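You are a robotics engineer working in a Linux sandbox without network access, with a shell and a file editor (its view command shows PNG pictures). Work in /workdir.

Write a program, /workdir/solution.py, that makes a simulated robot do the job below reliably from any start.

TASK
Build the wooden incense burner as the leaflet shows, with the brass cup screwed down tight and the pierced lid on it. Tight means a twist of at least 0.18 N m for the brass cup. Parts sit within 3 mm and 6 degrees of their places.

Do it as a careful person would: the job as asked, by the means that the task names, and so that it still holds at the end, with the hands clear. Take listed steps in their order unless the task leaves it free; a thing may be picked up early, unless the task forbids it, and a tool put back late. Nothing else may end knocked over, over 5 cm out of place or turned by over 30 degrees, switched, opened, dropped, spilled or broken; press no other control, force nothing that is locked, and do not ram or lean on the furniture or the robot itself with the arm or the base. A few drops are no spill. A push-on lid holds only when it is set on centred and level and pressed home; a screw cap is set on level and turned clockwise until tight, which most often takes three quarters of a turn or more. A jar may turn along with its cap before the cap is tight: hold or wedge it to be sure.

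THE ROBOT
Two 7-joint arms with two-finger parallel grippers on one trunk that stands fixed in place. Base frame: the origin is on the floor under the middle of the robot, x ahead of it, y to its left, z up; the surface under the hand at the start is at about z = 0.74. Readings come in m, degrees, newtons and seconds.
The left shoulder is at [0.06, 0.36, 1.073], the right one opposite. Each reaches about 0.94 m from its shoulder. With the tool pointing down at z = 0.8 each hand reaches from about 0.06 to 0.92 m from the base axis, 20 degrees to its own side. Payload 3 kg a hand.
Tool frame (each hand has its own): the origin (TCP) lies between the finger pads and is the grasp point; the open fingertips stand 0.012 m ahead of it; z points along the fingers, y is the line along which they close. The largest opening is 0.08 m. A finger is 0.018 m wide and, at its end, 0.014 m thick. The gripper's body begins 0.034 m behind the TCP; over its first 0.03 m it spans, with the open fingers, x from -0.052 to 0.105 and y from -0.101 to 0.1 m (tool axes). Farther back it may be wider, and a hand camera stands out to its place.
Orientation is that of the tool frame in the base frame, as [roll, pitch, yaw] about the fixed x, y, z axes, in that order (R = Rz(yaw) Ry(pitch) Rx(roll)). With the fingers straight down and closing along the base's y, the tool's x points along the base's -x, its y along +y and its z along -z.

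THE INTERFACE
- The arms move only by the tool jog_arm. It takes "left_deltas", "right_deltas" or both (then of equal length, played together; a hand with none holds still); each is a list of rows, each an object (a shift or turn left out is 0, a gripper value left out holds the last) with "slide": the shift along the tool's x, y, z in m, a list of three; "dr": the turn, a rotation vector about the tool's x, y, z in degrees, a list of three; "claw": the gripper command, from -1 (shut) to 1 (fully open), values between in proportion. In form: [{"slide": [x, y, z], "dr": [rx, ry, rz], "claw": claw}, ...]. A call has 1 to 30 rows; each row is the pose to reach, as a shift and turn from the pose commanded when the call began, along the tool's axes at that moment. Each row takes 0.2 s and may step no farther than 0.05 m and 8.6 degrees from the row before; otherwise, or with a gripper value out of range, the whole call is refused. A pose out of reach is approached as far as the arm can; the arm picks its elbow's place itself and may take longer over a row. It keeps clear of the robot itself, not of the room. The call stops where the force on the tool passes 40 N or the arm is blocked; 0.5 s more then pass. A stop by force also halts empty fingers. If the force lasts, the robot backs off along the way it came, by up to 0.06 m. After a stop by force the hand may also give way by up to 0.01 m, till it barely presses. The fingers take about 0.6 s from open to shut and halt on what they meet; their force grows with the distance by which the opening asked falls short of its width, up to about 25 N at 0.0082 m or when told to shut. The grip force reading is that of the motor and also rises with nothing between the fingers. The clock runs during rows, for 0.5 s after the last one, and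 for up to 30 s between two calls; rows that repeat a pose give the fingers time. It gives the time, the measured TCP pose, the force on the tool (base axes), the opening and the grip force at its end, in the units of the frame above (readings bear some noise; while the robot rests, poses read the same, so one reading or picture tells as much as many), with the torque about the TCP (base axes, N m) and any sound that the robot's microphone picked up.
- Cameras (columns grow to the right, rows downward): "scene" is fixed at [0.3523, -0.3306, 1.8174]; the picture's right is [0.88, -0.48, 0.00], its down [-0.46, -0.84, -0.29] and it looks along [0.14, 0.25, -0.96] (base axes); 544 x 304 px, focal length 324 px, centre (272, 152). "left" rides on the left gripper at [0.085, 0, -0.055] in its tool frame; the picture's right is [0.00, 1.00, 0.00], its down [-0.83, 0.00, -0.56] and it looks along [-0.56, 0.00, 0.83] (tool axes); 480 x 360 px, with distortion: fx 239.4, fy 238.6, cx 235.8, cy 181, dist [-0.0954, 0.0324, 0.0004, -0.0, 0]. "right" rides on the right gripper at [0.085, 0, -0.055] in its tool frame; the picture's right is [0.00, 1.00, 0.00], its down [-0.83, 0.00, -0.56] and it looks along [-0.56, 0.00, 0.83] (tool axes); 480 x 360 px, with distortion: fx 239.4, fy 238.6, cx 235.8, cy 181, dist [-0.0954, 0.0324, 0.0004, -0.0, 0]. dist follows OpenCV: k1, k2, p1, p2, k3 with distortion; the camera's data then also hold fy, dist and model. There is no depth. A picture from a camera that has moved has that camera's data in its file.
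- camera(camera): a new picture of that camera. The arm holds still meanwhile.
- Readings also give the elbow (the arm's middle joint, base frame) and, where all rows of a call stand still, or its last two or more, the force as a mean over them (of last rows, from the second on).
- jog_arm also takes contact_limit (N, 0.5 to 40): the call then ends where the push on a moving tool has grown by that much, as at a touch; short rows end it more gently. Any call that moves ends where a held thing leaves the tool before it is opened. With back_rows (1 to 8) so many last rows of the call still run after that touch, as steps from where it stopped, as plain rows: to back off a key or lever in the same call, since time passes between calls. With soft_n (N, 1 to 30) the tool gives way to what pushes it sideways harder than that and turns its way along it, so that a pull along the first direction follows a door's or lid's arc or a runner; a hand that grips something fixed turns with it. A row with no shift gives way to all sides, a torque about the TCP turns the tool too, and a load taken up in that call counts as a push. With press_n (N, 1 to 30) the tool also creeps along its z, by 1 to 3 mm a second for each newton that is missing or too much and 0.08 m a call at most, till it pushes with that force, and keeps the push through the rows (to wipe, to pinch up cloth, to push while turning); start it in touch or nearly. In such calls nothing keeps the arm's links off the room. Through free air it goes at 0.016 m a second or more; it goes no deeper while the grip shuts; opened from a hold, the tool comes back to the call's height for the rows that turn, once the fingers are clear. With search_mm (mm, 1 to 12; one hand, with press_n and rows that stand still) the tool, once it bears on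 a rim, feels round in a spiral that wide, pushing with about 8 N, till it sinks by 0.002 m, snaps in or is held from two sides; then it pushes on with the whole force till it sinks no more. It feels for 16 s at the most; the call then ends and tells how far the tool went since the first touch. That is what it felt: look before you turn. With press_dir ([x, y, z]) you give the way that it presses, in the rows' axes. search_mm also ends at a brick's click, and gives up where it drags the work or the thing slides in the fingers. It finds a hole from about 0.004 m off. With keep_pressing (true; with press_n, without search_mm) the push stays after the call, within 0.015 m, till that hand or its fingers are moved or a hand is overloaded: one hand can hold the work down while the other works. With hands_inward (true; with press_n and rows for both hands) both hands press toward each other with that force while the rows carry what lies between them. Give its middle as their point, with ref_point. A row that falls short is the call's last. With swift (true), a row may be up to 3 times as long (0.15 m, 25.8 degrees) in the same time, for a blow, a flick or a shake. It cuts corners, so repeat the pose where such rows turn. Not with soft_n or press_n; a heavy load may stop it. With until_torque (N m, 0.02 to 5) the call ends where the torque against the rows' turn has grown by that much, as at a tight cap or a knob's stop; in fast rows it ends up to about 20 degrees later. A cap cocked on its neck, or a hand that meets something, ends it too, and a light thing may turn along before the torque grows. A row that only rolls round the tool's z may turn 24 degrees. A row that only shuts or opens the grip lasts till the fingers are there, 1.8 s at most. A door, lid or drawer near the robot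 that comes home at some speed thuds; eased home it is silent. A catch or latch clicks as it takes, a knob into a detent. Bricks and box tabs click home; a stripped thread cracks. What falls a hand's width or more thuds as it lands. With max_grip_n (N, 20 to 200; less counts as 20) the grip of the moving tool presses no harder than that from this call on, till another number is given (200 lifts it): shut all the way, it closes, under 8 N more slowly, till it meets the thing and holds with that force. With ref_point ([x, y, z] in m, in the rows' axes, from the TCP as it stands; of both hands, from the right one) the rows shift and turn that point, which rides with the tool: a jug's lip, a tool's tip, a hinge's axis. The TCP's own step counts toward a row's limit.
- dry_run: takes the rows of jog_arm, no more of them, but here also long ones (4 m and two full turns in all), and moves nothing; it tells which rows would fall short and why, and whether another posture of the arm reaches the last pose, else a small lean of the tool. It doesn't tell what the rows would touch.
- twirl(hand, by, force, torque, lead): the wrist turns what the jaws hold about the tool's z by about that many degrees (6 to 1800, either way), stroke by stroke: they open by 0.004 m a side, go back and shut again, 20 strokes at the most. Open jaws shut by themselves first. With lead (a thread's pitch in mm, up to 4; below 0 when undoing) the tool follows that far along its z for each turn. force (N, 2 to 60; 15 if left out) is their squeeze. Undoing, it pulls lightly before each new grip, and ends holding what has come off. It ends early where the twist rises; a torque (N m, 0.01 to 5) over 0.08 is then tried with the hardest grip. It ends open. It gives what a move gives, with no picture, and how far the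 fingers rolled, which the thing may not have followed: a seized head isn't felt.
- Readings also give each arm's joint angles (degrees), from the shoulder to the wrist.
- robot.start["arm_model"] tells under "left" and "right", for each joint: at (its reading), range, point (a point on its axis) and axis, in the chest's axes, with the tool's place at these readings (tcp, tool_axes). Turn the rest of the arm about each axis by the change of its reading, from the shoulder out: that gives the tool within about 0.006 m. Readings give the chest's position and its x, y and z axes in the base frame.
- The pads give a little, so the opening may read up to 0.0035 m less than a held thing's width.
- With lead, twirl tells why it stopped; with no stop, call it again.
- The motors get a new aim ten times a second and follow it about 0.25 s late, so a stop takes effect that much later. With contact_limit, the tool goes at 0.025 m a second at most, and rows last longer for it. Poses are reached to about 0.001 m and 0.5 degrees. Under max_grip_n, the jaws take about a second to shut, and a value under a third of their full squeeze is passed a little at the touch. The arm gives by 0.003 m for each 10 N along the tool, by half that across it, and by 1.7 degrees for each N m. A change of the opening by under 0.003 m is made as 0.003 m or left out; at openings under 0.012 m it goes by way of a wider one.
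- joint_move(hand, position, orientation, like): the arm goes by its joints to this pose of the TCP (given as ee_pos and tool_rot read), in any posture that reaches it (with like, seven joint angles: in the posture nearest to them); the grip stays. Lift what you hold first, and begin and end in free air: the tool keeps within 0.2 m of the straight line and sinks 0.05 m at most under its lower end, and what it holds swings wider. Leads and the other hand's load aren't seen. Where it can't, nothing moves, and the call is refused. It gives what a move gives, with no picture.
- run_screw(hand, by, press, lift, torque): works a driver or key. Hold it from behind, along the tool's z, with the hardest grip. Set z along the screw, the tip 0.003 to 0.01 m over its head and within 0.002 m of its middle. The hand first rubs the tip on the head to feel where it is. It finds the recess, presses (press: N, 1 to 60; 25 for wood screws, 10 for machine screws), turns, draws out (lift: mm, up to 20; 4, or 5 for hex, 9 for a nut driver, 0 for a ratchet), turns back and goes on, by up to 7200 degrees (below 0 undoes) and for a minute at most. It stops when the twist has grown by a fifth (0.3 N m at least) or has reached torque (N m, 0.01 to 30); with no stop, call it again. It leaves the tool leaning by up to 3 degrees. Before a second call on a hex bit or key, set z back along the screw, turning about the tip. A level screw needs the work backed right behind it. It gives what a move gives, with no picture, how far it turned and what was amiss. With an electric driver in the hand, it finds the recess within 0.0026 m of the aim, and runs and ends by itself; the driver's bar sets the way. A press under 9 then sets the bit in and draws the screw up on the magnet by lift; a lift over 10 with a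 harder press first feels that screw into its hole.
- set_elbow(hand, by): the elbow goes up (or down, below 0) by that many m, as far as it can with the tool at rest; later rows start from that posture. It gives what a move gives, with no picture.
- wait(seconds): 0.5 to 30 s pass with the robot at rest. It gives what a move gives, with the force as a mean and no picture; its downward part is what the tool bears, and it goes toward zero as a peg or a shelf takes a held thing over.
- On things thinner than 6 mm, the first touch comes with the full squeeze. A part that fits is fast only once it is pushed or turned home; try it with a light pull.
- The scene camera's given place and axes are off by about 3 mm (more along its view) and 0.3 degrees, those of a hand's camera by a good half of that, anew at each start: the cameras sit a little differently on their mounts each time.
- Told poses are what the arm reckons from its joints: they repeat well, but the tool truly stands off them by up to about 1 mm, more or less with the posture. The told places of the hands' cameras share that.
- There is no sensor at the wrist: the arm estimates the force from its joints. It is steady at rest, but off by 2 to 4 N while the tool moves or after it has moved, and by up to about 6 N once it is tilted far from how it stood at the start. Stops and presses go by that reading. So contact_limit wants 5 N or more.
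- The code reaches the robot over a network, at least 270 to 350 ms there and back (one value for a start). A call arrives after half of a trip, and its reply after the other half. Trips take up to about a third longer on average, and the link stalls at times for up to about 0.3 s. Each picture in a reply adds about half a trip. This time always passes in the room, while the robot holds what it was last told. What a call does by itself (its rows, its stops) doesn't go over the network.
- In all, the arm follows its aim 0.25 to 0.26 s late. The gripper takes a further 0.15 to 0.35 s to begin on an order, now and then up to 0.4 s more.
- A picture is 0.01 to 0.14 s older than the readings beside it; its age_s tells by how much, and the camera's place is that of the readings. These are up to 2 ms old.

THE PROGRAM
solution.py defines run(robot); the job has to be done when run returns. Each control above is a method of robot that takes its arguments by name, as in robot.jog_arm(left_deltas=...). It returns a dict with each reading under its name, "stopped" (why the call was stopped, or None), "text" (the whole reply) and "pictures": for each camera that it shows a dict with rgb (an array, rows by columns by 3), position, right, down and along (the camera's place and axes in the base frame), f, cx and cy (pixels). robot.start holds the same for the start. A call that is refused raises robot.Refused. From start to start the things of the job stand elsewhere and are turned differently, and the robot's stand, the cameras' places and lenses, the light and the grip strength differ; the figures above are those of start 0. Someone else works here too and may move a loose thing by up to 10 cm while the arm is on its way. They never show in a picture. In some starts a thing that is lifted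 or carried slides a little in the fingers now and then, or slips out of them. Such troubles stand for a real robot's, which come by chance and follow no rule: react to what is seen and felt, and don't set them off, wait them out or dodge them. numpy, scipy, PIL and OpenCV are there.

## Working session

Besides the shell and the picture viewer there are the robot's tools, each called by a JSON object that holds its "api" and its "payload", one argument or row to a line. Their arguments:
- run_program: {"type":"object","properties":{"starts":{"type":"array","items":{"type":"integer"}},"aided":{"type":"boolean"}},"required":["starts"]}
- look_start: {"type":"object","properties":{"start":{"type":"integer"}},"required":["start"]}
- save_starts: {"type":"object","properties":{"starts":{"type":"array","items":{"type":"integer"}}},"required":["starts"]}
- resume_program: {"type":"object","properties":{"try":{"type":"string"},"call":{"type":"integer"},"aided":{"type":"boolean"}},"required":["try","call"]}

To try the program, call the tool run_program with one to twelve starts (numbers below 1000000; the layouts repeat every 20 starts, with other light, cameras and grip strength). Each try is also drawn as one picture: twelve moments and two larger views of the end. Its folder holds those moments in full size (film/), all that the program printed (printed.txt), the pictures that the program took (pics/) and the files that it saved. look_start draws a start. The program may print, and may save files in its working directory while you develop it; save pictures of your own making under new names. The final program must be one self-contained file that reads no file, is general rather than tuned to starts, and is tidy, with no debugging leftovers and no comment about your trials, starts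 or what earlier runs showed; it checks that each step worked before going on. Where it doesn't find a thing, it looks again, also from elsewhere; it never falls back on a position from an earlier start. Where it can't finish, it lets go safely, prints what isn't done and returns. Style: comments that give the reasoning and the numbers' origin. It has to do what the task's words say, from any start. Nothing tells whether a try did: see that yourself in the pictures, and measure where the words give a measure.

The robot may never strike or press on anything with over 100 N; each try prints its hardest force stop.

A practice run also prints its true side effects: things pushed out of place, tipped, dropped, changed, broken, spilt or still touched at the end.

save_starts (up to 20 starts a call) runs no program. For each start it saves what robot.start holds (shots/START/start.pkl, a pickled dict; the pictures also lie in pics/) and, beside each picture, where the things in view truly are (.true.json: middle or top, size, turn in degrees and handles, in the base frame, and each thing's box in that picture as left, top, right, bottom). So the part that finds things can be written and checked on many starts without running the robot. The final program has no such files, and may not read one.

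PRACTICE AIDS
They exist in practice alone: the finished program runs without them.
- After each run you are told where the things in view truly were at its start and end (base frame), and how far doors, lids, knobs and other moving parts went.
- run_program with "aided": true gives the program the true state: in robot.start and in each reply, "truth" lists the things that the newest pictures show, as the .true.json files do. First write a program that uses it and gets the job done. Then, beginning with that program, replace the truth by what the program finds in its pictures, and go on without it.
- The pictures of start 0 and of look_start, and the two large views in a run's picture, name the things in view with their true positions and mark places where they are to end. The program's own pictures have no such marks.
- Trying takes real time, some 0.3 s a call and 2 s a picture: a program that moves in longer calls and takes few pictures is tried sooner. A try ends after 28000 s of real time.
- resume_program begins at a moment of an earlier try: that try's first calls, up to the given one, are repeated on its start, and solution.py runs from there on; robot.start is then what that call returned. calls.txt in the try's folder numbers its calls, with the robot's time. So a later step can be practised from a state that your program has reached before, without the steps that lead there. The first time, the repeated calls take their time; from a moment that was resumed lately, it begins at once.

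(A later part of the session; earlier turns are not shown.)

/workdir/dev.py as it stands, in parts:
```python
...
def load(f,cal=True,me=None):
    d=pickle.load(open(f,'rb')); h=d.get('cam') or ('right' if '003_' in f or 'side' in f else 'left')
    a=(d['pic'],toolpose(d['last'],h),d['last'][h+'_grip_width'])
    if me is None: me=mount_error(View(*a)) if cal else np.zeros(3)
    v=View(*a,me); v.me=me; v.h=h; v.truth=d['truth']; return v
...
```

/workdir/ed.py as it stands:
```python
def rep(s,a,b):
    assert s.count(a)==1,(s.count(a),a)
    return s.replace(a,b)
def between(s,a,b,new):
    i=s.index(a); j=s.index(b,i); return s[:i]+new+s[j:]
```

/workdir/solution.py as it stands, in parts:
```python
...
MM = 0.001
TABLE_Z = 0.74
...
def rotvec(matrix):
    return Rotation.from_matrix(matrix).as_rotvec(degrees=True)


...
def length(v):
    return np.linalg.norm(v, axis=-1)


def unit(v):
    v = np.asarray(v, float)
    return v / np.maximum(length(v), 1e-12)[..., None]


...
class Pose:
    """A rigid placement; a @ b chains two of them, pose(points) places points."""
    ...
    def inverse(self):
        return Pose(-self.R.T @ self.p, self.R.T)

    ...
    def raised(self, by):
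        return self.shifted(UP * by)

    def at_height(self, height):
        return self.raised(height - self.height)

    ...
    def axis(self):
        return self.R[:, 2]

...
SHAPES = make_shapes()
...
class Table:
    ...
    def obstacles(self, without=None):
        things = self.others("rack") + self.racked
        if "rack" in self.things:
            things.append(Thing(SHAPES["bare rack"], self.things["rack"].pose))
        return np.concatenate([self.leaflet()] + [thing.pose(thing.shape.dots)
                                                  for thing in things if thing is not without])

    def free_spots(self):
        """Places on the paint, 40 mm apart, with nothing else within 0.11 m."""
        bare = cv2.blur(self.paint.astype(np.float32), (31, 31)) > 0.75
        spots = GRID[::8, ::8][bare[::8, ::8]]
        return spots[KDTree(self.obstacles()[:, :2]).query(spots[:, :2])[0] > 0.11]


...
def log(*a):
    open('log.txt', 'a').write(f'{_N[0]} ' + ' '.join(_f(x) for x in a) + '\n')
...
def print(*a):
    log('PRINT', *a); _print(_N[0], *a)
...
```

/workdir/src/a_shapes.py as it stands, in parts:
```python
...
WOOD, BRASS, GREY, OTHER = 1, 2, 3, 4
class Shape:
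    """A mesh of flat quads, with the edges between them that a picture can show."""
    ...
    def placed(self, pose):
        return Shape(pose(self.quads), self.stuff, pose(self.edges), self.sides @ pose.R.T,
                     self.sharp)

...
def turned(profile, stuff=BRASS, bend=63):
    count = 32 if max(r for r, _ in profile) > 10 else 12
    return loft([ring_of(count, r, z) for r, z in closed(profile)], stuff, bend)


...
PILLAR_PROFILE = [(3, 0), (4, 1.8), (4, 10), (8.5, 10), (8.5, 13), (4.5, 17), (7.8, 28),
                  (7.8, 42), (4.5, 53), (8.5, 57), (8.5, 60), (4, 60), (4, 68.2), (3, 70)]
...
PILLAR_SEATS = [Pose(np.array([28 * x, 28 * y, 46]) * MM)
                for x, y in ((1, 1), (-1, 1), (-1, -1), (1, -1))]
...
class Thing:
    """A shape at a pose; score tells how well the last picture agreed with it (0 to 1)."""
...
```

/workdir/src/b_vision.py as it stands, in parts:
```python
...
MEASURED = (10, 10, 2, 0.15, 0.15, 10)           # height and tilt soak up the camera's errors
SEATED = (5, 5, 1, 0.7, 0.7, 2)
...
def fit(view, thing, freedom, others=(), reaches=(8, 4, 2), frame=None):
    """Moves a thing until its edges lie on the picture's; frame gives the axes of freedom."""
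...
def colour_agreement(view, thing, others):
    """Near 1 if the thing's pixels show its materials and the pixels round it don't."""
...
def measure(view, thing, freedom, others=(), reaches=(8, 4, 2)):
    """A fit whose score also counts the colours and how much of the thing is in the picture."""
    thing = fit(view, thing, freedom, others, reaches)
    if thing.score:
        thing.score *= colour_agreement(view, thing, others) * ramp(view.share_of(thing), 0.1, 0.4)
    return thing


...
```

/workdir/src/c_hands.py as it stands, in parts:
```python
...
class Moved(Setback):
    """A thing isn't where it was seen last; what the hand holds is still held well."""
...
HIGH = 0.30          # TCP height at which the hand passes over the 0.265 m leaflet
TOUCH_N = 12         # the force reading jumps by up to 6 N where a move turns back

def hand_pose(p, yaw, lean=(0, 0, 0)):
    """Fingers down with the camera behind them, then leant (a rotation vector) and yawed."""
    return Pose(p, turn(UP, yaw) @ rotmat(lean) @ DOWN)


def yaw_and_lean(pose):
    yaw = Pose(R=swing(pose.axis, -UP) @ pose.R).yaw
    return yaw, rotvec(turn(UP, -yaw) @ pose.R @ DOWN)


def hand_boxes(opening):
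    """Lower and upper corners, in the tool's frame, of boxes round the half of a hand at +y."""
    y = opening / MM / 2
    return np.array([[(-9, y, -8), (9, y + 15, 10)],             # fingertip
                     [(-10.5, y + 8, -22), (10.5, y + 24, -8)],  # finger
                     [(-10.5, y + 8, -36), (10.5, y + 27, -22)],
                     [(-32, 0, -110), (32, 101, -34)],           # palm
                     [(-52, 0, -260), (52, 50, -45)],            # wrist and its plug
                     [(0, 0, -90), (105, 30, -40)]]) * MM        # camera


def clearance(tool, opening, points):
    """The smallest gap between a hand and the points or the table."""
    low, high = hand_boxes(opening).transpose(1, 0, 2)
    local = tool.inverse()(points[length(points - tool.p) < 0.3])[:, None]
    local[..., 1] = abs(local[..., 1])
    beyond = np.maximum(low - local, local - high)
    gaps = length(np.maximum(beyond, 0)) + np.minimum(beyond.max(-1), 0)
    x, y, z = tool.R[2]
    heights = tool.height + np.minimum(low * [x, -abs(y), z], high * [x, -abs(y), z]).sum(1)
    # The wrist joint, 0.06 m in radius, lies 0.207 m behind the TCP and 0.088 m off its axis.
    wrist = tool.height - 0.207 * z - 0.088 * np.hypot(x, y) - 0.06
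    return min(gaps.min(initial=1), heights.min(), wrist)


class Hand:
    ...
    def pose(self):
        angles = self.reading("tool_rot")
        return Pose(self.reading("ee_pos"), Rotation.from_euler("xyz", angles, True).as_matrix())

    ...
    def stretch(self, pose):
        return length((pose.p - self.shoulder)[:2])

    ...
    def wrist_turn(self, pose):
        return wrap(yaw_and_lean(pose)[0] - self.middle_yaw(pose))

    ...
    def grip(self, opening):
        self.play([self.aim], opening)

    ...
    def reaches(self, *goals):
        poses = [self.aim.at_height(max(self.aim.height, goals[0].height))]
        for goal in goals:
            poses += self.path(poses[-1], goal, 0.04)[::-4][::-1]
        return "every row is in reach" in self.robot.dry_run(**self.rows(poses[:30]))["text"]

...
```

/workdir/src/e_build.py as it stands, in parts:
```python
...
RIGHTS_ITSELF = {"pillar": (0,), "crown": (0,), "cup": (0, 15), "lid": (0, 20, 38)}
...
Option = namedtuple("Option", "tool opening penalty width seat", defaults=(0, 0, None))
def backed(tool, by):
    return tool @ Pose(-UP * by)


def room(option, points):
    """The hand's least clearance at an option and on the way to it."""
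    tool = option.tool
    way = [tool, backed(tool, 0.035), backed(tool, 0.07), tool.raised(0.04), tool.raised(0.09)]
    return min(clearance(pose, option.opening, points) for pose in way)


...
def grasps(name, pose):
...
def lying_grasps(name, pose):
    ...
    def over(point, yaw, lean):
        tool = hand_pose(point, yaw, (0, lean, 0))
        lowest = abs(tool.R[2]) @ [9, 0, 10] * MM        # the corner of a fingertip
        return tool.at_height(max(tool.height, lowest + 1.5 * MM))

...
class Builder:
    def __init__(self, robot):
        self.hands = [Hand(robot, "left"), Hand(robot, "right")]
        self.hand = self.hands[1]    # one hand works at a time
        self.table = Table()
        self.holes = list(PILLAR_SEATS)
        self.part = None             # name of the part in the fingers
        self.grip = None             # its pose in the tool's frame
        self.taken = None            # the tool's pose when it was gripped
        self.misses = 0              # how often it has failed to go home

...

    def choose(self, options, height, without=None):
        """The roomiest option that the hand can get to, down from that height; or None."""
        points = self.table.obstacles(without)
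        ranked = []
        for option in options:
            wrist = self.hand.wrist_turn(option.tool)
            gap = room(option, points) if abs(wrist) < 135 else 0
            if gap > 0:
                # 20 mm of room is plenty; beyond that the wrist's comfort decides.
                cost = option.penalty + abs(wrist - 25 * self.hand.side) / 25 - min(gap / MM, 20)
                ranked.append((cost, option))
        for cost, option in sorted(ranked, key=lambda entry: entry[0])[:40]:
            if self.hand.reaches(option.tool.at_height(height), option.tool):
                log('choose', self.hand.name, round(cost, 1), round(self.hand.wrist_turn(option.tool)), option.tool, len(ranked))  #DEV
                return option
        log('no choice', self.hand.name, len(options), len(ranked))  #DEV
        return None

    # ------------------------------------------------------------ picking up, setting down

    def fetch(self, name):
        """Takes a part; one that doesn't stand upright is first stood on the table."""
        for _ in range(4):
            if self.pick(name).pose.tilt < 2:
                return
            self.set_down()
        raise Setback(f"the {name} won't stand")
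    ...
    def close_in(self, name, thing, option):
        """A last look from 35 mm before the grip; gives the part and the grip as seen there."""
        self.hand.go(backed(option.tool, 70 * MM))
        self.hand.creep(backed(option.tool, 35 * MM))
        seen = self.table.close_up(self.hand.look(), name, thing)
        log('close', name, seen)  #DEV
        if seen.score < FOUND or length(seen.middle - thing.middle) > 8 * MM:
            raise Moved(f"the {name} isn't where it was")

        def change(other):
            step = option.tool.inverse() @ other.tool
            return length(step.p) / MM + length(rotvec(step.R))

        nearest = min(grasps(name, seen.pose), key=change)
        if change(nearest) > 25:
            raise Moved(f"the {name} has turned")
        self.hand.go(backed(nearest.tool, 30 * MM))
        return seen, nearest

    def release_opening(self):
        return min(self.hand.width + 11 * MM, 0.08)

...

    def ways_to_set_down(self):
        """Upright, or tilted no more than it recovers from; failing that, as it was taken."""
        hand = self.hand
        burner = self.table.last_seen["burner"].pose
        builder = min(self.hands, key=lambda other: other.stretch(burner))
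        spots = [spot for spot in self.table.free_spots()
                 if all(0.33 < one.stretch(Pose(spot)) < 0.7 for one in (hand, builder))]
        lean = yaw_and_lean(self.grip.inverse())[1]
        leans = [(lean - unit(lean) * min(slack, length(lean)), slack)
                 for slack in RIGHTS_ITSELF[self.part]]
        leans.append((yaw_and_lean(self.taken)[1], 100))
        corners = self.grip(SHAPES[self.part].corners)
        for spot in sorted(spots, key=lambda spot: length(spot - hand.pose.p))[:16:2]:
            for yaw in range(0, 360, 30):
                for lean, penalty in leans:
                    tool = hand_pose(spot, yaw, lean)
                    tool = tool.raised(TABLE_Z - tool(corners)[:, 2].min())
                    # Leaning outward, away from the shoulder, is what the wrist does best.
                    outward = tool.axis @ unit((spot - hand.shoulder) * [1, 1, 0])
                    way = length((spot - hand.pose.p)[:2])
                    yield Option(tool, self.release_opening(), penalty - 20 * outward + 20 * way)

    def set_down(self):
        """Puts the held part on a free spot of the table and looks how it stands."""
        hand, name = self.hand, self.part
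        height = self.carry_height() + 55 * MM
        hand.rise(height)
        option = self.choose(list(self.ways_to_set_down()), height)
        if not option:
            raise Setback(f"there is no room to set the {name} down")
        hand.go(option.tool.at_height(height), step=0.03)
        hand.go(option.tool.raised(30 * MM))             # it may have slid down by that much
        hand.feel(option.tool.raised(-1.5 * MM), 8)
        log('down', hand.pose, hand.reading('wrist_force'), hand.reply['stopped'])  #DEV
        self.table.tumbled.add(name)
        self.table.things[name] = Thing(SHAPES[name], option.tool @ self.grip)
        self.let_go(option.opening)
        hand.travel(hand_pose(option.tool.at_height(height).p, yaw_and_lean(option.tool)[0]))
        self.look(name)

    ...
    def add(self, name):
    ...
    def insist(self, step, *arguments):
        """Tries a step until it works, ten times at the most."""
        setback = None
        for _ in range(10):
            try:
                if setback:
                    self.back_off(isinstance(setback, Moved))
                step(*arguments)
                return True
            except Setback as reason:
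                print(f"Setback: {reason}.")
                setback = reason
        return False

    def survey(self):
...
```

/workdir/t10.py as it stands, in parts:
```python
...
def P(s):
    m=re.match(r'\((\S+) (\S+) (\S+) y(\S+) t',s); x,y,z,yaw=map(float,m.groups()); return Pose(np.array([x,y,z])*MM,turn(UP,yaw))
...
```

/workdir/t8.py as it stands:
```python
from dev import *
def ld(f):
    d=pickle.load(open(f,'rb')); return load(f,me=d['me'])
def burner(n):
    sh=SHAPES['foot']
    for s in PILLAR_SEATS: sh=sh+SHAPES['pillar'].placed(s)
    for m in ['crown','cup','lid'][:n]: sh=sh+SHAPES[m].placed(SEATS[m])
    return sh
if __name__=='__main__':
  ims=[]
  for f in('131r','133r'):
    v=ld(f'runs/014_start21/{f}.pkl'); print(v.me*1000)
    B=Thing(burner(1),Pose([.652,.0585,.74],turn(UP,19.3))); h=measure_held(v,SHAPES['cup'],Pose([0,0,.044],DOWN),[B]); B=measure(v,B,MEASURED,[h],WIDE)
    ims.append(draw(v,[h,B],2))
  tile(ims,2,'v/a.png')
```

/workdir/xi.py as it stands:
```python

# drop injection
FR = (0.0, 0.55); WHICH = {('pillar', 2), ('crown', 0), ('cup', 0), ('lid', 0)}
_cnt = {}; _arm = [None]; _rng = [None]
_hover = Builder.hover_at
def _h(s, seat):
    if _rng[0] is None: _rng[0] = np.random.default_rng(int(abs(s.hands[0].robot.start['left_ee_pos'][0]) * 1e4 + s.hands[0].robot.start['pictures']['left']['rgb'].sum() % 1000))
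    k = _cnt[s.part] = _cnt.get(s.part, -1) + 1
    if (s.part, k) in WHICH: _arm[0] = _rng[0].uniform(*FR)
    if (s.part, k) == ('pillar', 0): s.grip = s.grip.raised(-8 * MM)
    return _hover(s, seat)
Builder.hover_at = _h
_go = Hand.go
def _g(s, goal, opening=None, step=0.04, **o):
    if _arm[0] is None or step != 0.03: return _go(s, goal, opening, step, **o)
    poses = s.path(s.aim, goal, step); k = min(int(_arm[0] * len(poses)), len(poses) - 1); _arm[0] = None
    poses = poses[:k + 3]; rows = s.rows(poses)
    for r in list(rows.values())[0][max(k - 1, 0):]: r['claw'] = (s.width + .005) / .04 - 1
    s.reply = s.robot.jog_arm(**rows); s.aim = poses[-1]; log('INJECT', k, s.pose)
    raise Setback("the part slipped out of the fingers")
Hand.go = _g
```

```bash
cd /workdir && python - <<'E'
from ed import *
p='src/e_build.py'; s=open(p).read()
s=between(s,'    def choose(self','    # ------------------------------------------------------------ picking up','''    def cost(self, option, points):
        """How unwelcome an option is, counted like millimetres of missing room."""
        hand, tool = self.hand, option.tool
        wrist = hand.wrist_turn(tool)
        gap = room(option, points) if abs(wrist) < 135 else 0
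        if gap <= 0:
            return np.inf
        # The elbow nears its stops unless the wrist is 0.4 to 0.72 m from the shoulder.
        strain = abs(length(backed(tool, WRIST_BACK).p - hand.shoulder) - 0.56) - 0.16
        failures = sum(difference(tool, failed) < 20 for failed in self.failed)
        return (option.penalty - min(gap / MM, 20) + abs(wrist - 25 * hand.side) / 25
                + 200 * max(strain, 0) + 30 * failures)

    def choose(self, options, height, without=None):
        """The best option that the hand can get to, down from that height; or None."""
        points = self.table.obstacles(without)
        ranked = sorted(((self.cost(option, points), option) for option in options),
                        key=lambda entry: entry[0])
        for cost, option in ranked[:40]:
            tool = option.tool
            if cost < np.inf and self.hand.reaches(tool.at_height(height), backed(tool, 0.07), tool):
                log('choose', self.hand.name, round(cost, 1), round(self.hand.wrist_turn(option.tool)), option.tool, sum(c < np.inf for c, _ in ranked))  #DEV
                self.chosen = [tool]
                return option
        log('no choice', self.hand.name, sum(c < np.inf for c, _ in ranked))  #DEV
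        return None

''')
s=rep(s,'''        self.misses = 0              # how''','''        self.chosen, self.failed = [], []    # the tool pose last chosen; those that led nowhere
        self.misses = 0              # how''')
s=between(s,'''
        def change(other):''','''            raise Moved(f"the {name} has turned")''','''        nearest = min(grasps(name, seen.pose), key=lambda new: difference(new.tool, option.tool))
        if difference(nearest.tool, option.tool) > 25:
''')
s=rep(s,'''def room(option''','''def difference(a, b):
    """Millimetres plus degrees between two poses."""
    return length(a.p - b.p) / MM + length(rotvec(a.R.T @ b.R))


def room(option''')
s=between(s,'    def ways_to_set_down','    def set_down(','''    def ways_to_set_down(self, lean):
        """Poses of the hand, at that lean, in which the held part just touches a free spot."""
        hand = self.hand
        burner = self.table.last_seen["burner"].pose
        builder = min(self.hands, key=lambda other: other.stretch(burner))
        spots = [spot for spot in self.table.free_spots()
                 if all(0.33 < one.stretch(Pose(spot)) < 0.72 for one in (hand, builder))]
        corners = self.grip(SHAPES[self.part].corners)
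        for spot in spots[::len(spots) // 24 + 1]:
            outward = unit((spot - hand.shoulder) * [1, 1, 0])
            way = length((spot - hand.pose.p)[:2])
            for yaw in range(0, 360, 30):
                tool = hand_pose(spot, yaw, lean)
                # Leaning outward, away from the shoulder, is what the wrist does best.
                yield Option(tool.raised(TABLE_Z - tool(corners)[:, 2].min()),
                             self.release_opening(), 20 * way - 10 * tool.axis @ outward)

    def choose_set_down(self, height):
        """Upright, or tilted no more than it recovers from; else where it can be stood up next."""
        lean = yaw_and_lean(self.grip.inverse())[1]
        for slack in RIGHTS_ITSELF[self.part]:
            eased = lean - unit(lean) * min(slack, length(lean))
            option = self.choose(self.ways_to_set_down(eased), height)
            if option:
                return option
        points = self.table.obstacles()
        options = [option._replace(penalty=self.cost(grasps(self.part, option.tool @ self.grip)[0],
                                                     points))
                   for option in self.ways_to_set_down(yaw_and_lean(self.taken)[1])]
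        return self.choose(options, height)

''')
s=rep(s,"self.choose(list(self.ways_to_set_down()), height)","self.choose_set_down(height)")
s=rep(s,"[9, 0, 10] * MM        # the corner","[9, 0, 12] * MM        # the corner")
s=rep(s,"lowest + 1.5 * MM","lowest + 1.3 * MM")
s=rep(s,'''                setback = reason
''','''                setback = reason
                self.failed += self.chosen
''')
s=rep(s,'''        setback = None
        for _ in range(10):''','''        setback, self.failed = None, []
        for _ in range(10):''')
open(p,'w').write(s)
p='src/c_hands.py'; s=open(p).read()
s=rep(s,"(9, y + 15, 10)], ","(9, y + 15, 12)], ")
s=rep(s,'''    # The wrist joint, 0.06 m in radius, lies 0.207 m behind the TCP and 0.088 m off its axis.
    wrist = tool.height - 0.207 * z''','''    # The wrist joint is 0.06 m in radius and lies 0.088 m off the tool's axis.
    wrist = tool.height - WRIST_BACK * z''')
s=rep(s,'''TOUCH_N = 12 ''','''WRIST_BACK = 0.207   # from the TCP to the wrist joint, as the arm's model gives it
TOUCH_N = 12 ''')
open(p,'w').write(s)
E
cat > names.py <<'E'
import ast,builtins,sys,symtable
src=open('solution.py').read(); t=symtable.symtable(src,'s','exec'); top={s.get_name() for s in t.get_symbols() if s.is_assigned() or s.is_imported() or s.is_namespace()}; used=set()
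def walk(t):
    for s in t.get_symbols():
        if s.is_global() and s.is_referenced():
            used.add(s.get_name())
            if s.get_name() not in top and not hasattr(builtins,s.get_name()): print('UNDEFINED',t.get_name(),s.get_name())
    for c in t.get_children(): walk(c)
walk(t); print('unused',top-used)
E
./build.sh xi.py; python names.py; grep -E "truth|INJECT" runs/032_start6[24]/log.txt | grep -E "crown|cup|INJ" | cut -c6-140 | awk '!s[$3 $4 $5 $6]++' | head -30
```

```text
1600 solution.py
unused {'resume'}
032_start62/log.txt:66 INJECT 0 (591.8 155.1 951.2 y-57.2 t0.1)
032_start62/log.txt:236 INJECT 2 (483.3 -28.5 939.2 y-50.4 t21.8)
032_start62/log.txt:240 truth ('crown', [0.511, -0.007, 0.77], 50.0, 0)
032_start62/log.txt:253 truth ('crown', [0.641, 0.0, 0.926], 70.0, 0)
032_start62/log.txt:276 INJECT 1 (640.5 -118.8 981.9 y34.9 t0.1)
032_start62/log.txt:280 truth ('cup', [0.638, -0.197, 0.766], -138.0, 0)
032_start62/log.txt:293 truth ('cup', [0.64, 0.002, 0.958], -135.0, 0)
032_start64/log.txt:63 INJECT 2 (558.0 109.4 950.9 y-62.8 t0.1)
032_start64/log.txt:211 INJECT 2 (591.0 -24.5 936.7 y-254.4 t21.3)
032_start64/log.txt:215 truth ('crown', [0.6, -0.094, 0.77], 110.0, 0)
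032_start64/log.txt:230 truth ('crown', [0.627, 0.074, 0.921], 111.0, 0)
032_start64/log.txt:251 INJECT 2 (645.2 -181.1 983.4 y26.0 t0.2)
032_start64/log.txt:255 truth ('cup', [0.649, -0.247, 0.766], -34.0, 0)
032_start64/log.txt:268 truth ('cup', [0.627, 0.071, 0.959], -26.0, 1)
```

{"api": "run_program", "payload": {
  "starts": [45,65,66,67],
  "aided": true
}}

```text
start 45: the program ran to its end; ended at 975 s after 555 calls; force stops 0; side effects: burner crown was dropped, not set down; burner lid was dropped, not set down; burner pillar was dropped, not set down; burner cup was dropped, not set down; burner pillar was dropped, not set down; picture: runs/034_start45/film.png
truly, at the start (base frame, m): burner foot middle [0.52, 0.033, 0.806], turned 152.0 degrees; brass pillar middle [0.66, 0.332, 0.791], turned -94.0 degrees; brass pillar middle [0.656, 0.286, 0.791], turned -94.0 degrees; brass pillar middle [0.653, 0.24, 0.791], turned -94.0 degrees; brass pillar middle [0.65, 0.194, 0.791], turned -94.0 degrees; burner crown middle [0.636, -0.223, 0.77], turned 86.0 degrees; pierced lid middle [0.66, -0.098, 0.766], turned 96.0 degrees; brass cup middle [0.649, 0.042, 0.766], turned 94.0 degrees; pillar rack middle [0.655, 0.263, 0.753], turned -94.0 degrees; leaflet middle [0.837, 0.129, 0.873], turned -97.0 degrees
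truly, at the end (base frame, m): burner foot middle [0.495, 0.015, 0.806], turned 116.0 degrees; brass pillar middle [0.66, 0.332, 0.791], turned -94.0 degrees; brass pillar middle [0.482, -0.023, 0.821], turned -145.0 degrees; burner crown middle [0.494, 0.014, 0.876], turned -154.0 degrees; pierced lid middle [0.495, 0.015, 0.932], turned 62.0 degrees; brass cup middle [0.495, 0.015, 0.887], turned -50.0 degrees; pillar rack middle [0.655, 0.263, 0.753], turned -94.0 degrees
19 Setback: the pillar has slid in the fingers.
70 Setback: the part slipped out of the fingers.
207 Setback: the burner isn't where it was.
216 Setback: the burner isn't where it was.
224 Setback: the burner isn't where it was.
282 Setback: the part slipped out of the fingers.
324 Setback: the part slipped out of the fingers.
528 Setback: the part slipped out of the fingers.
555 The incense burner is built.

start 65: the program ran to its end; ended at 851 s after 439 calls; force stops 0; side effects: burner crown was dropped, not set down; burner pillar was dropped, not set down; picture: runs/034_start65/film.png
truly, at the start (base frame, m): burner foot middle [0.52, 0.033, 0.806], turned 152.0 degrees; brass pillar middle [0.66, 0.332, 0.791], turned -94.0 degrees; brass pillar middle [0.656, 0.286, 0.791], turned -94.0 degrees; brass pillar middle [0.653, 0.24, 0.791], turned -94.0 degrees; brass pillar middle [0.65, 0.194, 0.791], turned -94.0 degrees; burner crown middle [0.636, -0.223, 0.77], turned 86.0 degrees; pierced lid middle [0.66, -0.098, 0.766], turned 96.0 degrees; brass cup middle [0.649, 0.042, 0.766], turned 94.0 degrees; pillar rack middle [0.655, 0.263, 0.753], turned -94.0 degrees; leaflet middle [0.837, 0.129, 0.873], turned -97.0 degrees
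truly, at the end (base frame, m): burner foot middle [0.515, 0.031, 0.806], turned 149.0 degrees; brass pillar middle [0.663, -0.052, 0.749], turned -111.0 degrees; brass pillar middle [0.555, 0.04, 0.804], turned -140.0 degrees; brass pillar middle [0.616, 0.026, 0.749], turned -167.0 degrees; burner crown middle [0.604, -0.11, 0.788], turned 143.0 degrees; pierced lid middle [0.675, -0.124, 0.766], turned 146.0 degrees; brass cup middle [0.65, 0.043, 0.766], turned 94.0 degrees; pillar rack middle [0.655, 0.266, 0.753], turned -94.0 degrees
19 Setback: the pillar has slid in the fingers.
72 Setback: the part slipped out of the fingers.
193 Setback: the part slipped out of the fingers.
228 Setback: the crown is nowhere to be seen.
254 Setback: the crown is nowhere to be seen.
280 Setback: the crown is nowhere to be seen.
306 Setback: the crown is nowhere to be seen.
332 Setback: the crown is nowhere to be seen.
358 Setback: the crown is nowhere to be seen.
384 Setback: the crown is nowhere to be seen.
410 Setback: the crown is nowhere to be seen.
436 Setback: the crown is nowhere to be seen.
439 Not done: put on crown, put on cup, screw cup tight, put on lid.

start 66: the program ran to its end; ended at 718 s after 378 calls; force stops 0; side effects: burner pillar was dropped, not set down; burner crown was dropped, not set down; picture: runs/034_start66/film.png
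truly, at the start (base frame, m): burner foot middle [0.489, 0.129, 0.806], turned 159.0 degrees; brass pillar middle [0.643, 0.402, 0.791], turned -91.0 degrees; brass pillar middle [0.642, 0.356, 0.791], turned -91.0 degrees; brass pillar middle [0.641, 0.31, 0.791], turned -91.0 degrees; brass pillar middle [0.64, 0.264, 0.791], turned -91.0 degrees; burner crown middle [0.578, -0.109, 0.77], turned 136.0 degrees; pierced lid middle [0.434, -0.281, 0.766], turned 33.0 degrees; brass cup middle [0.753, -0.148, 0.766], turned -170.0 degrees; pillar rack middle [0.642, 0.333, 0.753], turned -91.0 degrees
truly, at the end (base frame, m): burner foot middle [0.49, 0.124, 0.806], turned 157.0 degrees; brass pillar middle [0.476, 0.161, 0.821], turned -100.0 degrees; brass pillar middle [0.454, 0.109, 0.821], turned -55.0 degrees; brass pillar middle [0.505, 0.088, 0.821], turned 32.0 degrees; brass pillar middle [0.634, -0.277, 0.749], turned -158.0 degrees; burner crown middle [0.677, -0.124, 0.788], turned 143.0 degrees; pierced lid middle [0.434, -0.281, 0.766], turned 33.0 degrees; brass cup middle [0.753, -0.148, 0.766], turned -170.0 degrees; pillar rack middle [0.642, 0.333, 0.753], turned -91.0 degrees
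17 Setback: the pillar has slid in the fingers.
63 Setback: the part slipped out of the fingers.
127 Setback: the burner isn't where it was.
182 Setback: the part slipped out of the fingers.
207 Setback: the crown is nowhere to be seen.
228 Setback: the crown is nowhere to be seen.
249 Setback: the crown is nowhere to be seen.
270 Setback: the crown is nowhere to be seen.
291 Setback: the crown is nowhere to be seen.
312 Setback: the crown is nowhere to be seen.
333 Setback: the crown is nowhere to be seen.
354 Setback: the crown is nowhere to be seen.
375 Setback: the crown is nowhere to be seen.
378 Not done: put on crown, put on cup, screw cup tight, put on lid.

start 67: the program ran to its end; ended at 809 s after 474 calls; force stops 0; side effects: burner lid was dropped, not set down; burner cup was dropped, not set down; burner crown was dropped, not set down; burner pillar was dropped, not set down; picture: runs/034_start67/film.png
truly, at the start (base frame, m): burner foot middle [0.531, 0.045, 0.806], turned 3.0 degrees; brass pillar middle [0.685, 0.344, 0.791], turned -98.0 degrees; brass pillar middle [0.679, 0.299, 0.791], turned -98.0 degrees; brass pillar middle [0.673, 0.253, 0.791], turned -98.0 degrees; brass pillar middle [0.667, 0.208, 0.791], turned -98.0 degrees; burner crown middle [0.573, -0.17, 0.77], turned 145.0 degrees; pierced lid middle [0.792, -0.332, 0.766], turned 12.0 degrees; brass cup middle [0.708, -0.193, 0.766], turned 121.0 degrees; pillar rack middle [0.676, 0.276, 0.753], turned -98.0 degrees; leaflet middle [0.899, -0.041, 0.873], turned -91.0 degrees
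truly, at the end (base frame, m): burner foot middle [0.533, 0.046, 0.806], turned -2.0 degrees; brass pillar middle [0.505, 0.074, 0.821], turned -80.0 degrees; brass pillar middle [0.503, 0.019, 0.821], turned -35.0 degrees; brass pillar middle [0.562, 0.073, 0.821], turned -93.0 degrees; burner crown middle [0.533, 0.046, 0.876], turned 178.0 degrees; pierced lid middle [0.532, 0.045, 0.932], turned 18.0 degrees; brass cup middle [0.533, 0.046, 0.887], turned -77.0 degrees; pillar rack middle [0.676, 0.276, 0.753], turned -98.0 degrees
19 Setback: the pillar has slid in the fingers.
67 Setback: the part slipped out of the fingers.
191 Setback: the part slipped out of the fingers.
231 Setback: the part slipped out of the fingers.
449 Setback: the part slipped out of the fingers.
474 The incense burner is built.
```

```bash
cd /workdir && cat > lg.sh <<'E'
#!/bin/bash
awk -v a=$2 -v b=$3 '$1>=a && $1<=b' /workdir/runs/$1/log.txt | grep -v -E "hyp|${4:-xxxx}" | sed -E '/table/s/ (burner|rack|crown|cup|lid)(\([^)]*\)s[0-9.]+)?\b//g' | cut -c1-190; echo
E
chmod +x lg.sh; ./lg.sh 034_start45 70 270 "held|compare|push|choose|table|close" | awk '{k=$0; sub(/^[0-9]+ /,"",k)} k!=p {print} {p=k}'; grep -h -E "checks|dragged" runs/034_start{45,67}/log.txt | cut -c1-100
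```

```text
70   >> jog_arm heard: thud, thud
70 INJECT 1 (557.1 79.8 951.7 y-45.6 t0.3)
70 PRINT Setback: the part slipped out of the fingers.
71   >> jog_arm heard: thud
73 truth ('pillar', [0.391, -0.096, 0.749], 66.0, 90) ('pillar', [0.595, 0.124, 0.749], 163.0, 90)
83 grip pillar 0.0159 (33.8 -0.0 44.9 y0.0 t135.2)
89 down (309.8 -100.2 796.5 y-59.9 t135.3) [0.7, -0.2, 3.6] stopped in row 16 (left hand): the force on the tool changed by as much as was asked; the commanded pose now lies on the row's lin
94 truth ('pillar', [0.314, -0.106, 0.775], -127.0, 0) ('pillar', [0.595, 0.124, 0.749], 163.0, 90)
103 grip pillar 0.0163 (0.2 -0.1 56.4 y-60.0 t0.2)
107 truth ('pillar', [0.491, -0.017, 0.93], -122.0, 1) ('pillar', [0.595, 0.124, 0.749], 163.0, 90)
116 sits pillar (488.1 21.1 741.2 y-41.5 t0.2)s0.54 (490.5 -18.4 787.6 y-41.8 t0.3)s0.83 off [-0.1  0.  -0.3]
120 truth ('pillar', [0.595, 0.124, 0.749], 163.0, 90)
126 grip pillar 0.0159 (-56.2 -0.6 4.5 y-179.8 t90.0)
127 no choice left 0
131 down (229.6 -20.1 753.0 y-240.1 t0.2) [1.9, -1.2, 7.4] None
136 truth ('pillar', [0.219, -0.003, 0.748], 30.0, 90)
137   >> dry_run left hand would fall short: row 9, 10, 11 (row 9: joint 2, 7 at its end (1 is at the shoulder); short by 0.002 m and 98.0 degrees; another posture of 
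138   >> dry_run left hand would fall short: row 4, 5 (row 4: the arm would meet the robot's body; short by 0.042 m and 0.0 degrees; no clear posture reaches the last 
139   >> dry_run left hand would fall short: row 7, 8, 9 (row 7: joint 2, 7 at its end (1 is at the shoulder); short by 0.002 m and 92.0 degrees; another posture of th
140   >> dry_run left hand would fall short: row 7, 8, 9 (row 7: joint 2, 7 at its end (1 is at the shoulder); short by 0.003 m and 90.0 degrees; another posture of th
143 truth ('pillar', [0.219, -0.003, 0.748], 30.0, 90)
149 grip pillar 0.0159 (14.4 0.3 4.1 y-0.2 t89.8)
150 no choice left 0
151   >> dry_run left hand would fall short: row 7 (row 7: joint 2, 7 at its end (1 is at the shoulder); short by 0.073 m and 191.0 degrees; another posture of the arm
152   >> dry_run left hand would fall short: row 8, 9, 10, 11, 12, 13, 14, 15 (row 8: the arm would meet the robot's body; short by 0.025 m and 134.0 degrees; another 
153   >> dry_run left hand would fall short: row 4, 5, 6, 7, 8, 9 (row 4: joint 2, 4 at its end (1 is at the shoulder); short by 0.076 m and 20.0 degrees; another post
154   >> dry_run left hand would fall short: row 6, 7, 8, 9 (row 6: joint 2, 4 at its end (1 is at the shoulder); short by 0.016 m and 8.0 degrees; another posture of 
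155   >> dry_run left hand would fall short: row 8, 9, 10, 11, 12 (row 8: joint 7 at its end (1 is at the shoulder); short by 0.008 m and 84.0 degrees; another posture
159 down (470.3 340.0 752.5 y-120.1 t0.4) [-0.2, 1.8, 4.1] None
164 truth ('pillar', [0.461, 0.322, 0.748], 151.0, 90)
165   >> dry_run left hand would fall short: row 9, 10, 11 (row 9: joint 2, 7 at its end (1 is at the shoulder); short by 0.002 m and 53.0 degrees; another posture of 
168 truth ('pillar', [0.461, 0.322, 0.748], 151.0, 90)
174 grip pillar 0.0159 (-14.9 0.1 -4.4 y-179.9 t45.1)
179 down (510.2 260.0 797.3 y-60.0 t134.8) [1.7, -1.0, 8.0] None
184 truth ('pillar', [0.514, 0.254, 0.775], 135.0, 0)
193 grip pillar 0.0155 (0.6 0.6 55.4 y30.1 t0.2)
197 truth ('pillar', [0.527, 0.023, 0.931], 147.0, 1)
207 PRINT Setback: the burner isn't where it was.
212 truth ('pillar', [0.527, 0.023, 0.929], -168.0, 1)
216 PRINT Setback: the burner isn't where it was.
219   >> dry_run left hand would fall short: row 7, 8, 9 (row 7: joint 1, 7 at its end (1 is at the shoulder); short by 0.001 m and 139.0 degrees; another posture of t
222 truth ('pillar', [0.529, 0.024, 0.929], 102.0, 1)
224 PRINT Setback: the burner isn't where it was.
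229 truth ('pillar', [0.528, 0.023, 0.93], 12.0, 0)
236 sits pillar (488.5 21.7 740.4 y-131.7 t0.1)s0.82 (527.6 24.1 787.0 y-132.0 t0.3)s0.65 off [-0.4 -0.3 -0.7]
246 grip pillar 0.0159 (0.2 -0.2 55.1 y-125.0 t0.1)
250 truth ('pillar', [0.486, 0.063, 0.931], -119.0, 1)
268 sits pillar (488.6 20.6 740.3 y-131.7 t0.3)s0.57 (486.6 60.3 787.1 y-132.1 t0.2)s0.72 off [ 0.2  0.2 -0.6]

373 dragged -0.2606250134886068 0
396 dragged -0.7965857551371585 0
419 dragged -0.10233577543684191 0
442 dragged -0.22085027526480872 0
465 dragged 0.11208524359503258 0
488 dragged -0.13114293291013723 0
500 checks 0.31 [0.32, 0.29, 0.26, 0.27, 0.28, 0.32, 0.32, 0.37]
509 checks 0.31 [0.56, 0.63, 0.53, 0.61, 0.67, 0.6, 0.61, 0.63]
513 dragged 22.915000104262106 1
302 dragged -0.1456438882140958 0
325 dragged 0.07875536045183651 0
348 dragged 0.0017222658395468216 0
371 dragged -0.11322271961070385 0
394 dragged -0.10397719551913553 0
417 dragged -0.14347725714443982 0
429 checks 0.27 [0.63, 0.68, 0.72, 0.68, 0.56, 0.61, 0.41, 0.35]
433 dragged 5.743490494735369 1
```

```bash
cd /workdir && export OMP_NUM_THREADS=1 OPENBLAS_NUM_THREADS=1 && python - <<'E'
import pickle,glob
for f in sorted(glob.glob('runs/034_start45/*l.pkl'))[:70:4]:
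    d=pickle.load(open(f,'rb'))['last']; print(f[-8:-4],[round(x) for x in d['left_joint angles']],d['left_ee_pos'])
E
cat > t22.py <<'E'
from t10 import *
R=[]
gh=turned(PILLAR_PROFILE, OTHER); gh=Shape(gh.quads,gh.stuff,gh.edges[:0],gh.sides[:0],gh.sharp[:0]); GF=sum((gh.placed(s) for s in PILLAR_SEATS),SHAPES['foot'])
for d in sorted(glob.glob('runs/028_start*')):
    filled=[]; held=None
    for l in open(d+'/log.txt'):
        if 'thud' in l: break
        m=re.match(r'(\d+) held (\w+) (\([^)]*\))',l)
        if m: held=[Thing(SHAPES[m.group(2)],P(m.group(3)))]
        if m and m.group(2)!='pillar': break
        m=re.match(r'(\d+) sits pillar (\([^)]*\))s\S+ (\([^)]*\))',l); kind=0
        if m: filled.append(P(m.group(3)).p); held=[]
        else: m=re.match(r'(\d+) table burner.* burner(\([^)]*\))',l); kind=1
        if not m: continue
        v=ld(glob.glob(f'{d}/{int(m.group(1)):03d}?.pkl')[0]); b=measure(v,Thing(GF,P(m.group(2))),MEASURED,held)
        ps=[Thing(SHAPES['pillar'],b.pose@s) for s in PILLAR_SEATS]
        for p in ps:
            o=[Thing(SHAPES['foot'],b.pose),*held,*(q for q in ps if q is not p)]
            a=fit(v,p,SEATED,o); c=colour_agreement(v,a,o)
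            R.append((kind,any(length(p.pose.p-f)<.01 for f in filled),a.score,c,a.score*c,length(a.pose.p-p.pose.p)/MM,b.score))
R=np.array(R)
for k in(0,1):
  for f in(0,1):
    r=R[(R[:,0]==k)&(R[:,1]==f)][:,2:]; print('hover' if k else 'sits','filled' if f else 'empty',len(r)); print(np.percentile(r,[0,10,50,90,100],axis=0).T)
E
python t22.py
```

```text
000l [3, -22, 5, 137, 2, 65, 7] [0.483, 0.2952, 1.1006]
030l [36, 22, 19, 109, -9, 51, 0] [0.4296, -0.1404, 0.95]
077l [36, 9, 19, 136, -105, 24, -54] [0.3712, -0.0899, 0.9263]
100l [123, 42, -60, 127, 56, 44, -49] [0.3132, -0.1071, 0.8312]
113l [98, 45, -59, 118, 54, 49, -57] [0.4916, -0.0195, 0.8428]
136l [146, -61, -79, 146, -64, 72, -129] [0.2299, -0.0196, 0.9511]
168l [98, -32, -75, 155, -83, 77, -37] [0.4494, 0.3049, 0.9252]
190l [125, -33, -118, 140, -54, 37, 19] [0.5143, 0.2536, 0.8305]
203l [156, -46, -118, 118, -54, 51, 51] [0.5289, 0.0233, 0.8568]
214l [159, -43, -122, 118, -51, 48, 94] [0.5306, 0.0242, 0.8551]
229l [145, -62, -93, 114, -65, 77, -79] [0.5272, 0.0219, 0.9506]
240l [123, -53, -105, 110, -56, 66, 2] [0.6571, 0.2854, 0.9233]
254l [143, -51, -107, 128, -64, 56, 12] [0.487, 0.0588, 0.8557]
262l [143, -51, -107, 128, -64, 56, 12] [0.4866, 0.0599, 0.8561]
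318l [155, -77, -108, 93, -77, 72, -83] [0.6484, 0.0425, 0.8148]
341l [141, -46, -94, 122, -51, 66, 52] [0.4884, 0.0204, 0.9764]
350l [146, -35, -103, 123, -42, 56, 105] [0.4893, 0.0204, 0.9517]
442l [154, -22, -114, 124, -27, 49, 96] [0.4926, 0.0185, 0.9508]
sits empty 36
[[0.05 0.06 0.08 0.1  0.26]
 [0.   0.   0.   0.   0.19]
 [0.   0.   0.   0.   0.01]
 [2.44 3.28 3.87 4.32 4.56]
 [0.69 0.7  0.8  0.87 0.88]]
sits filled 56
[[0.   0.67 0.75 0.83 0.89]
 [0.59 0.85 1.   1.   1.  ]
 [0.   0.61 0.74 0.82 0.89]
 [0.   0.51 0.98 1.57 1.92]
 [0.69 0.74 0.83 0.88 0.88]]
hover empty 65
[[0.06 0.07 0.12 0.18 0.2 ]
 [0.   0.   0.09 0.26 0.3 ]
 [0.   0.   0.01 0.04 0.05]
 [2.84 3.22 3.62 4.14 4.88]
 [0.65 0.78 0.86 0.89 0.91]]
hover filled 43
[[0.5  0.67 0.78 0.85 0.91]
 [0.78 0.98 1.   1.   1.  ]
 [0.39 0.65 0.78 0.85 0.91]
 [0.16 0.29 0.62 1.1  1.62]
 [0.65 0.74 0.82 0.88 0.91]]
```

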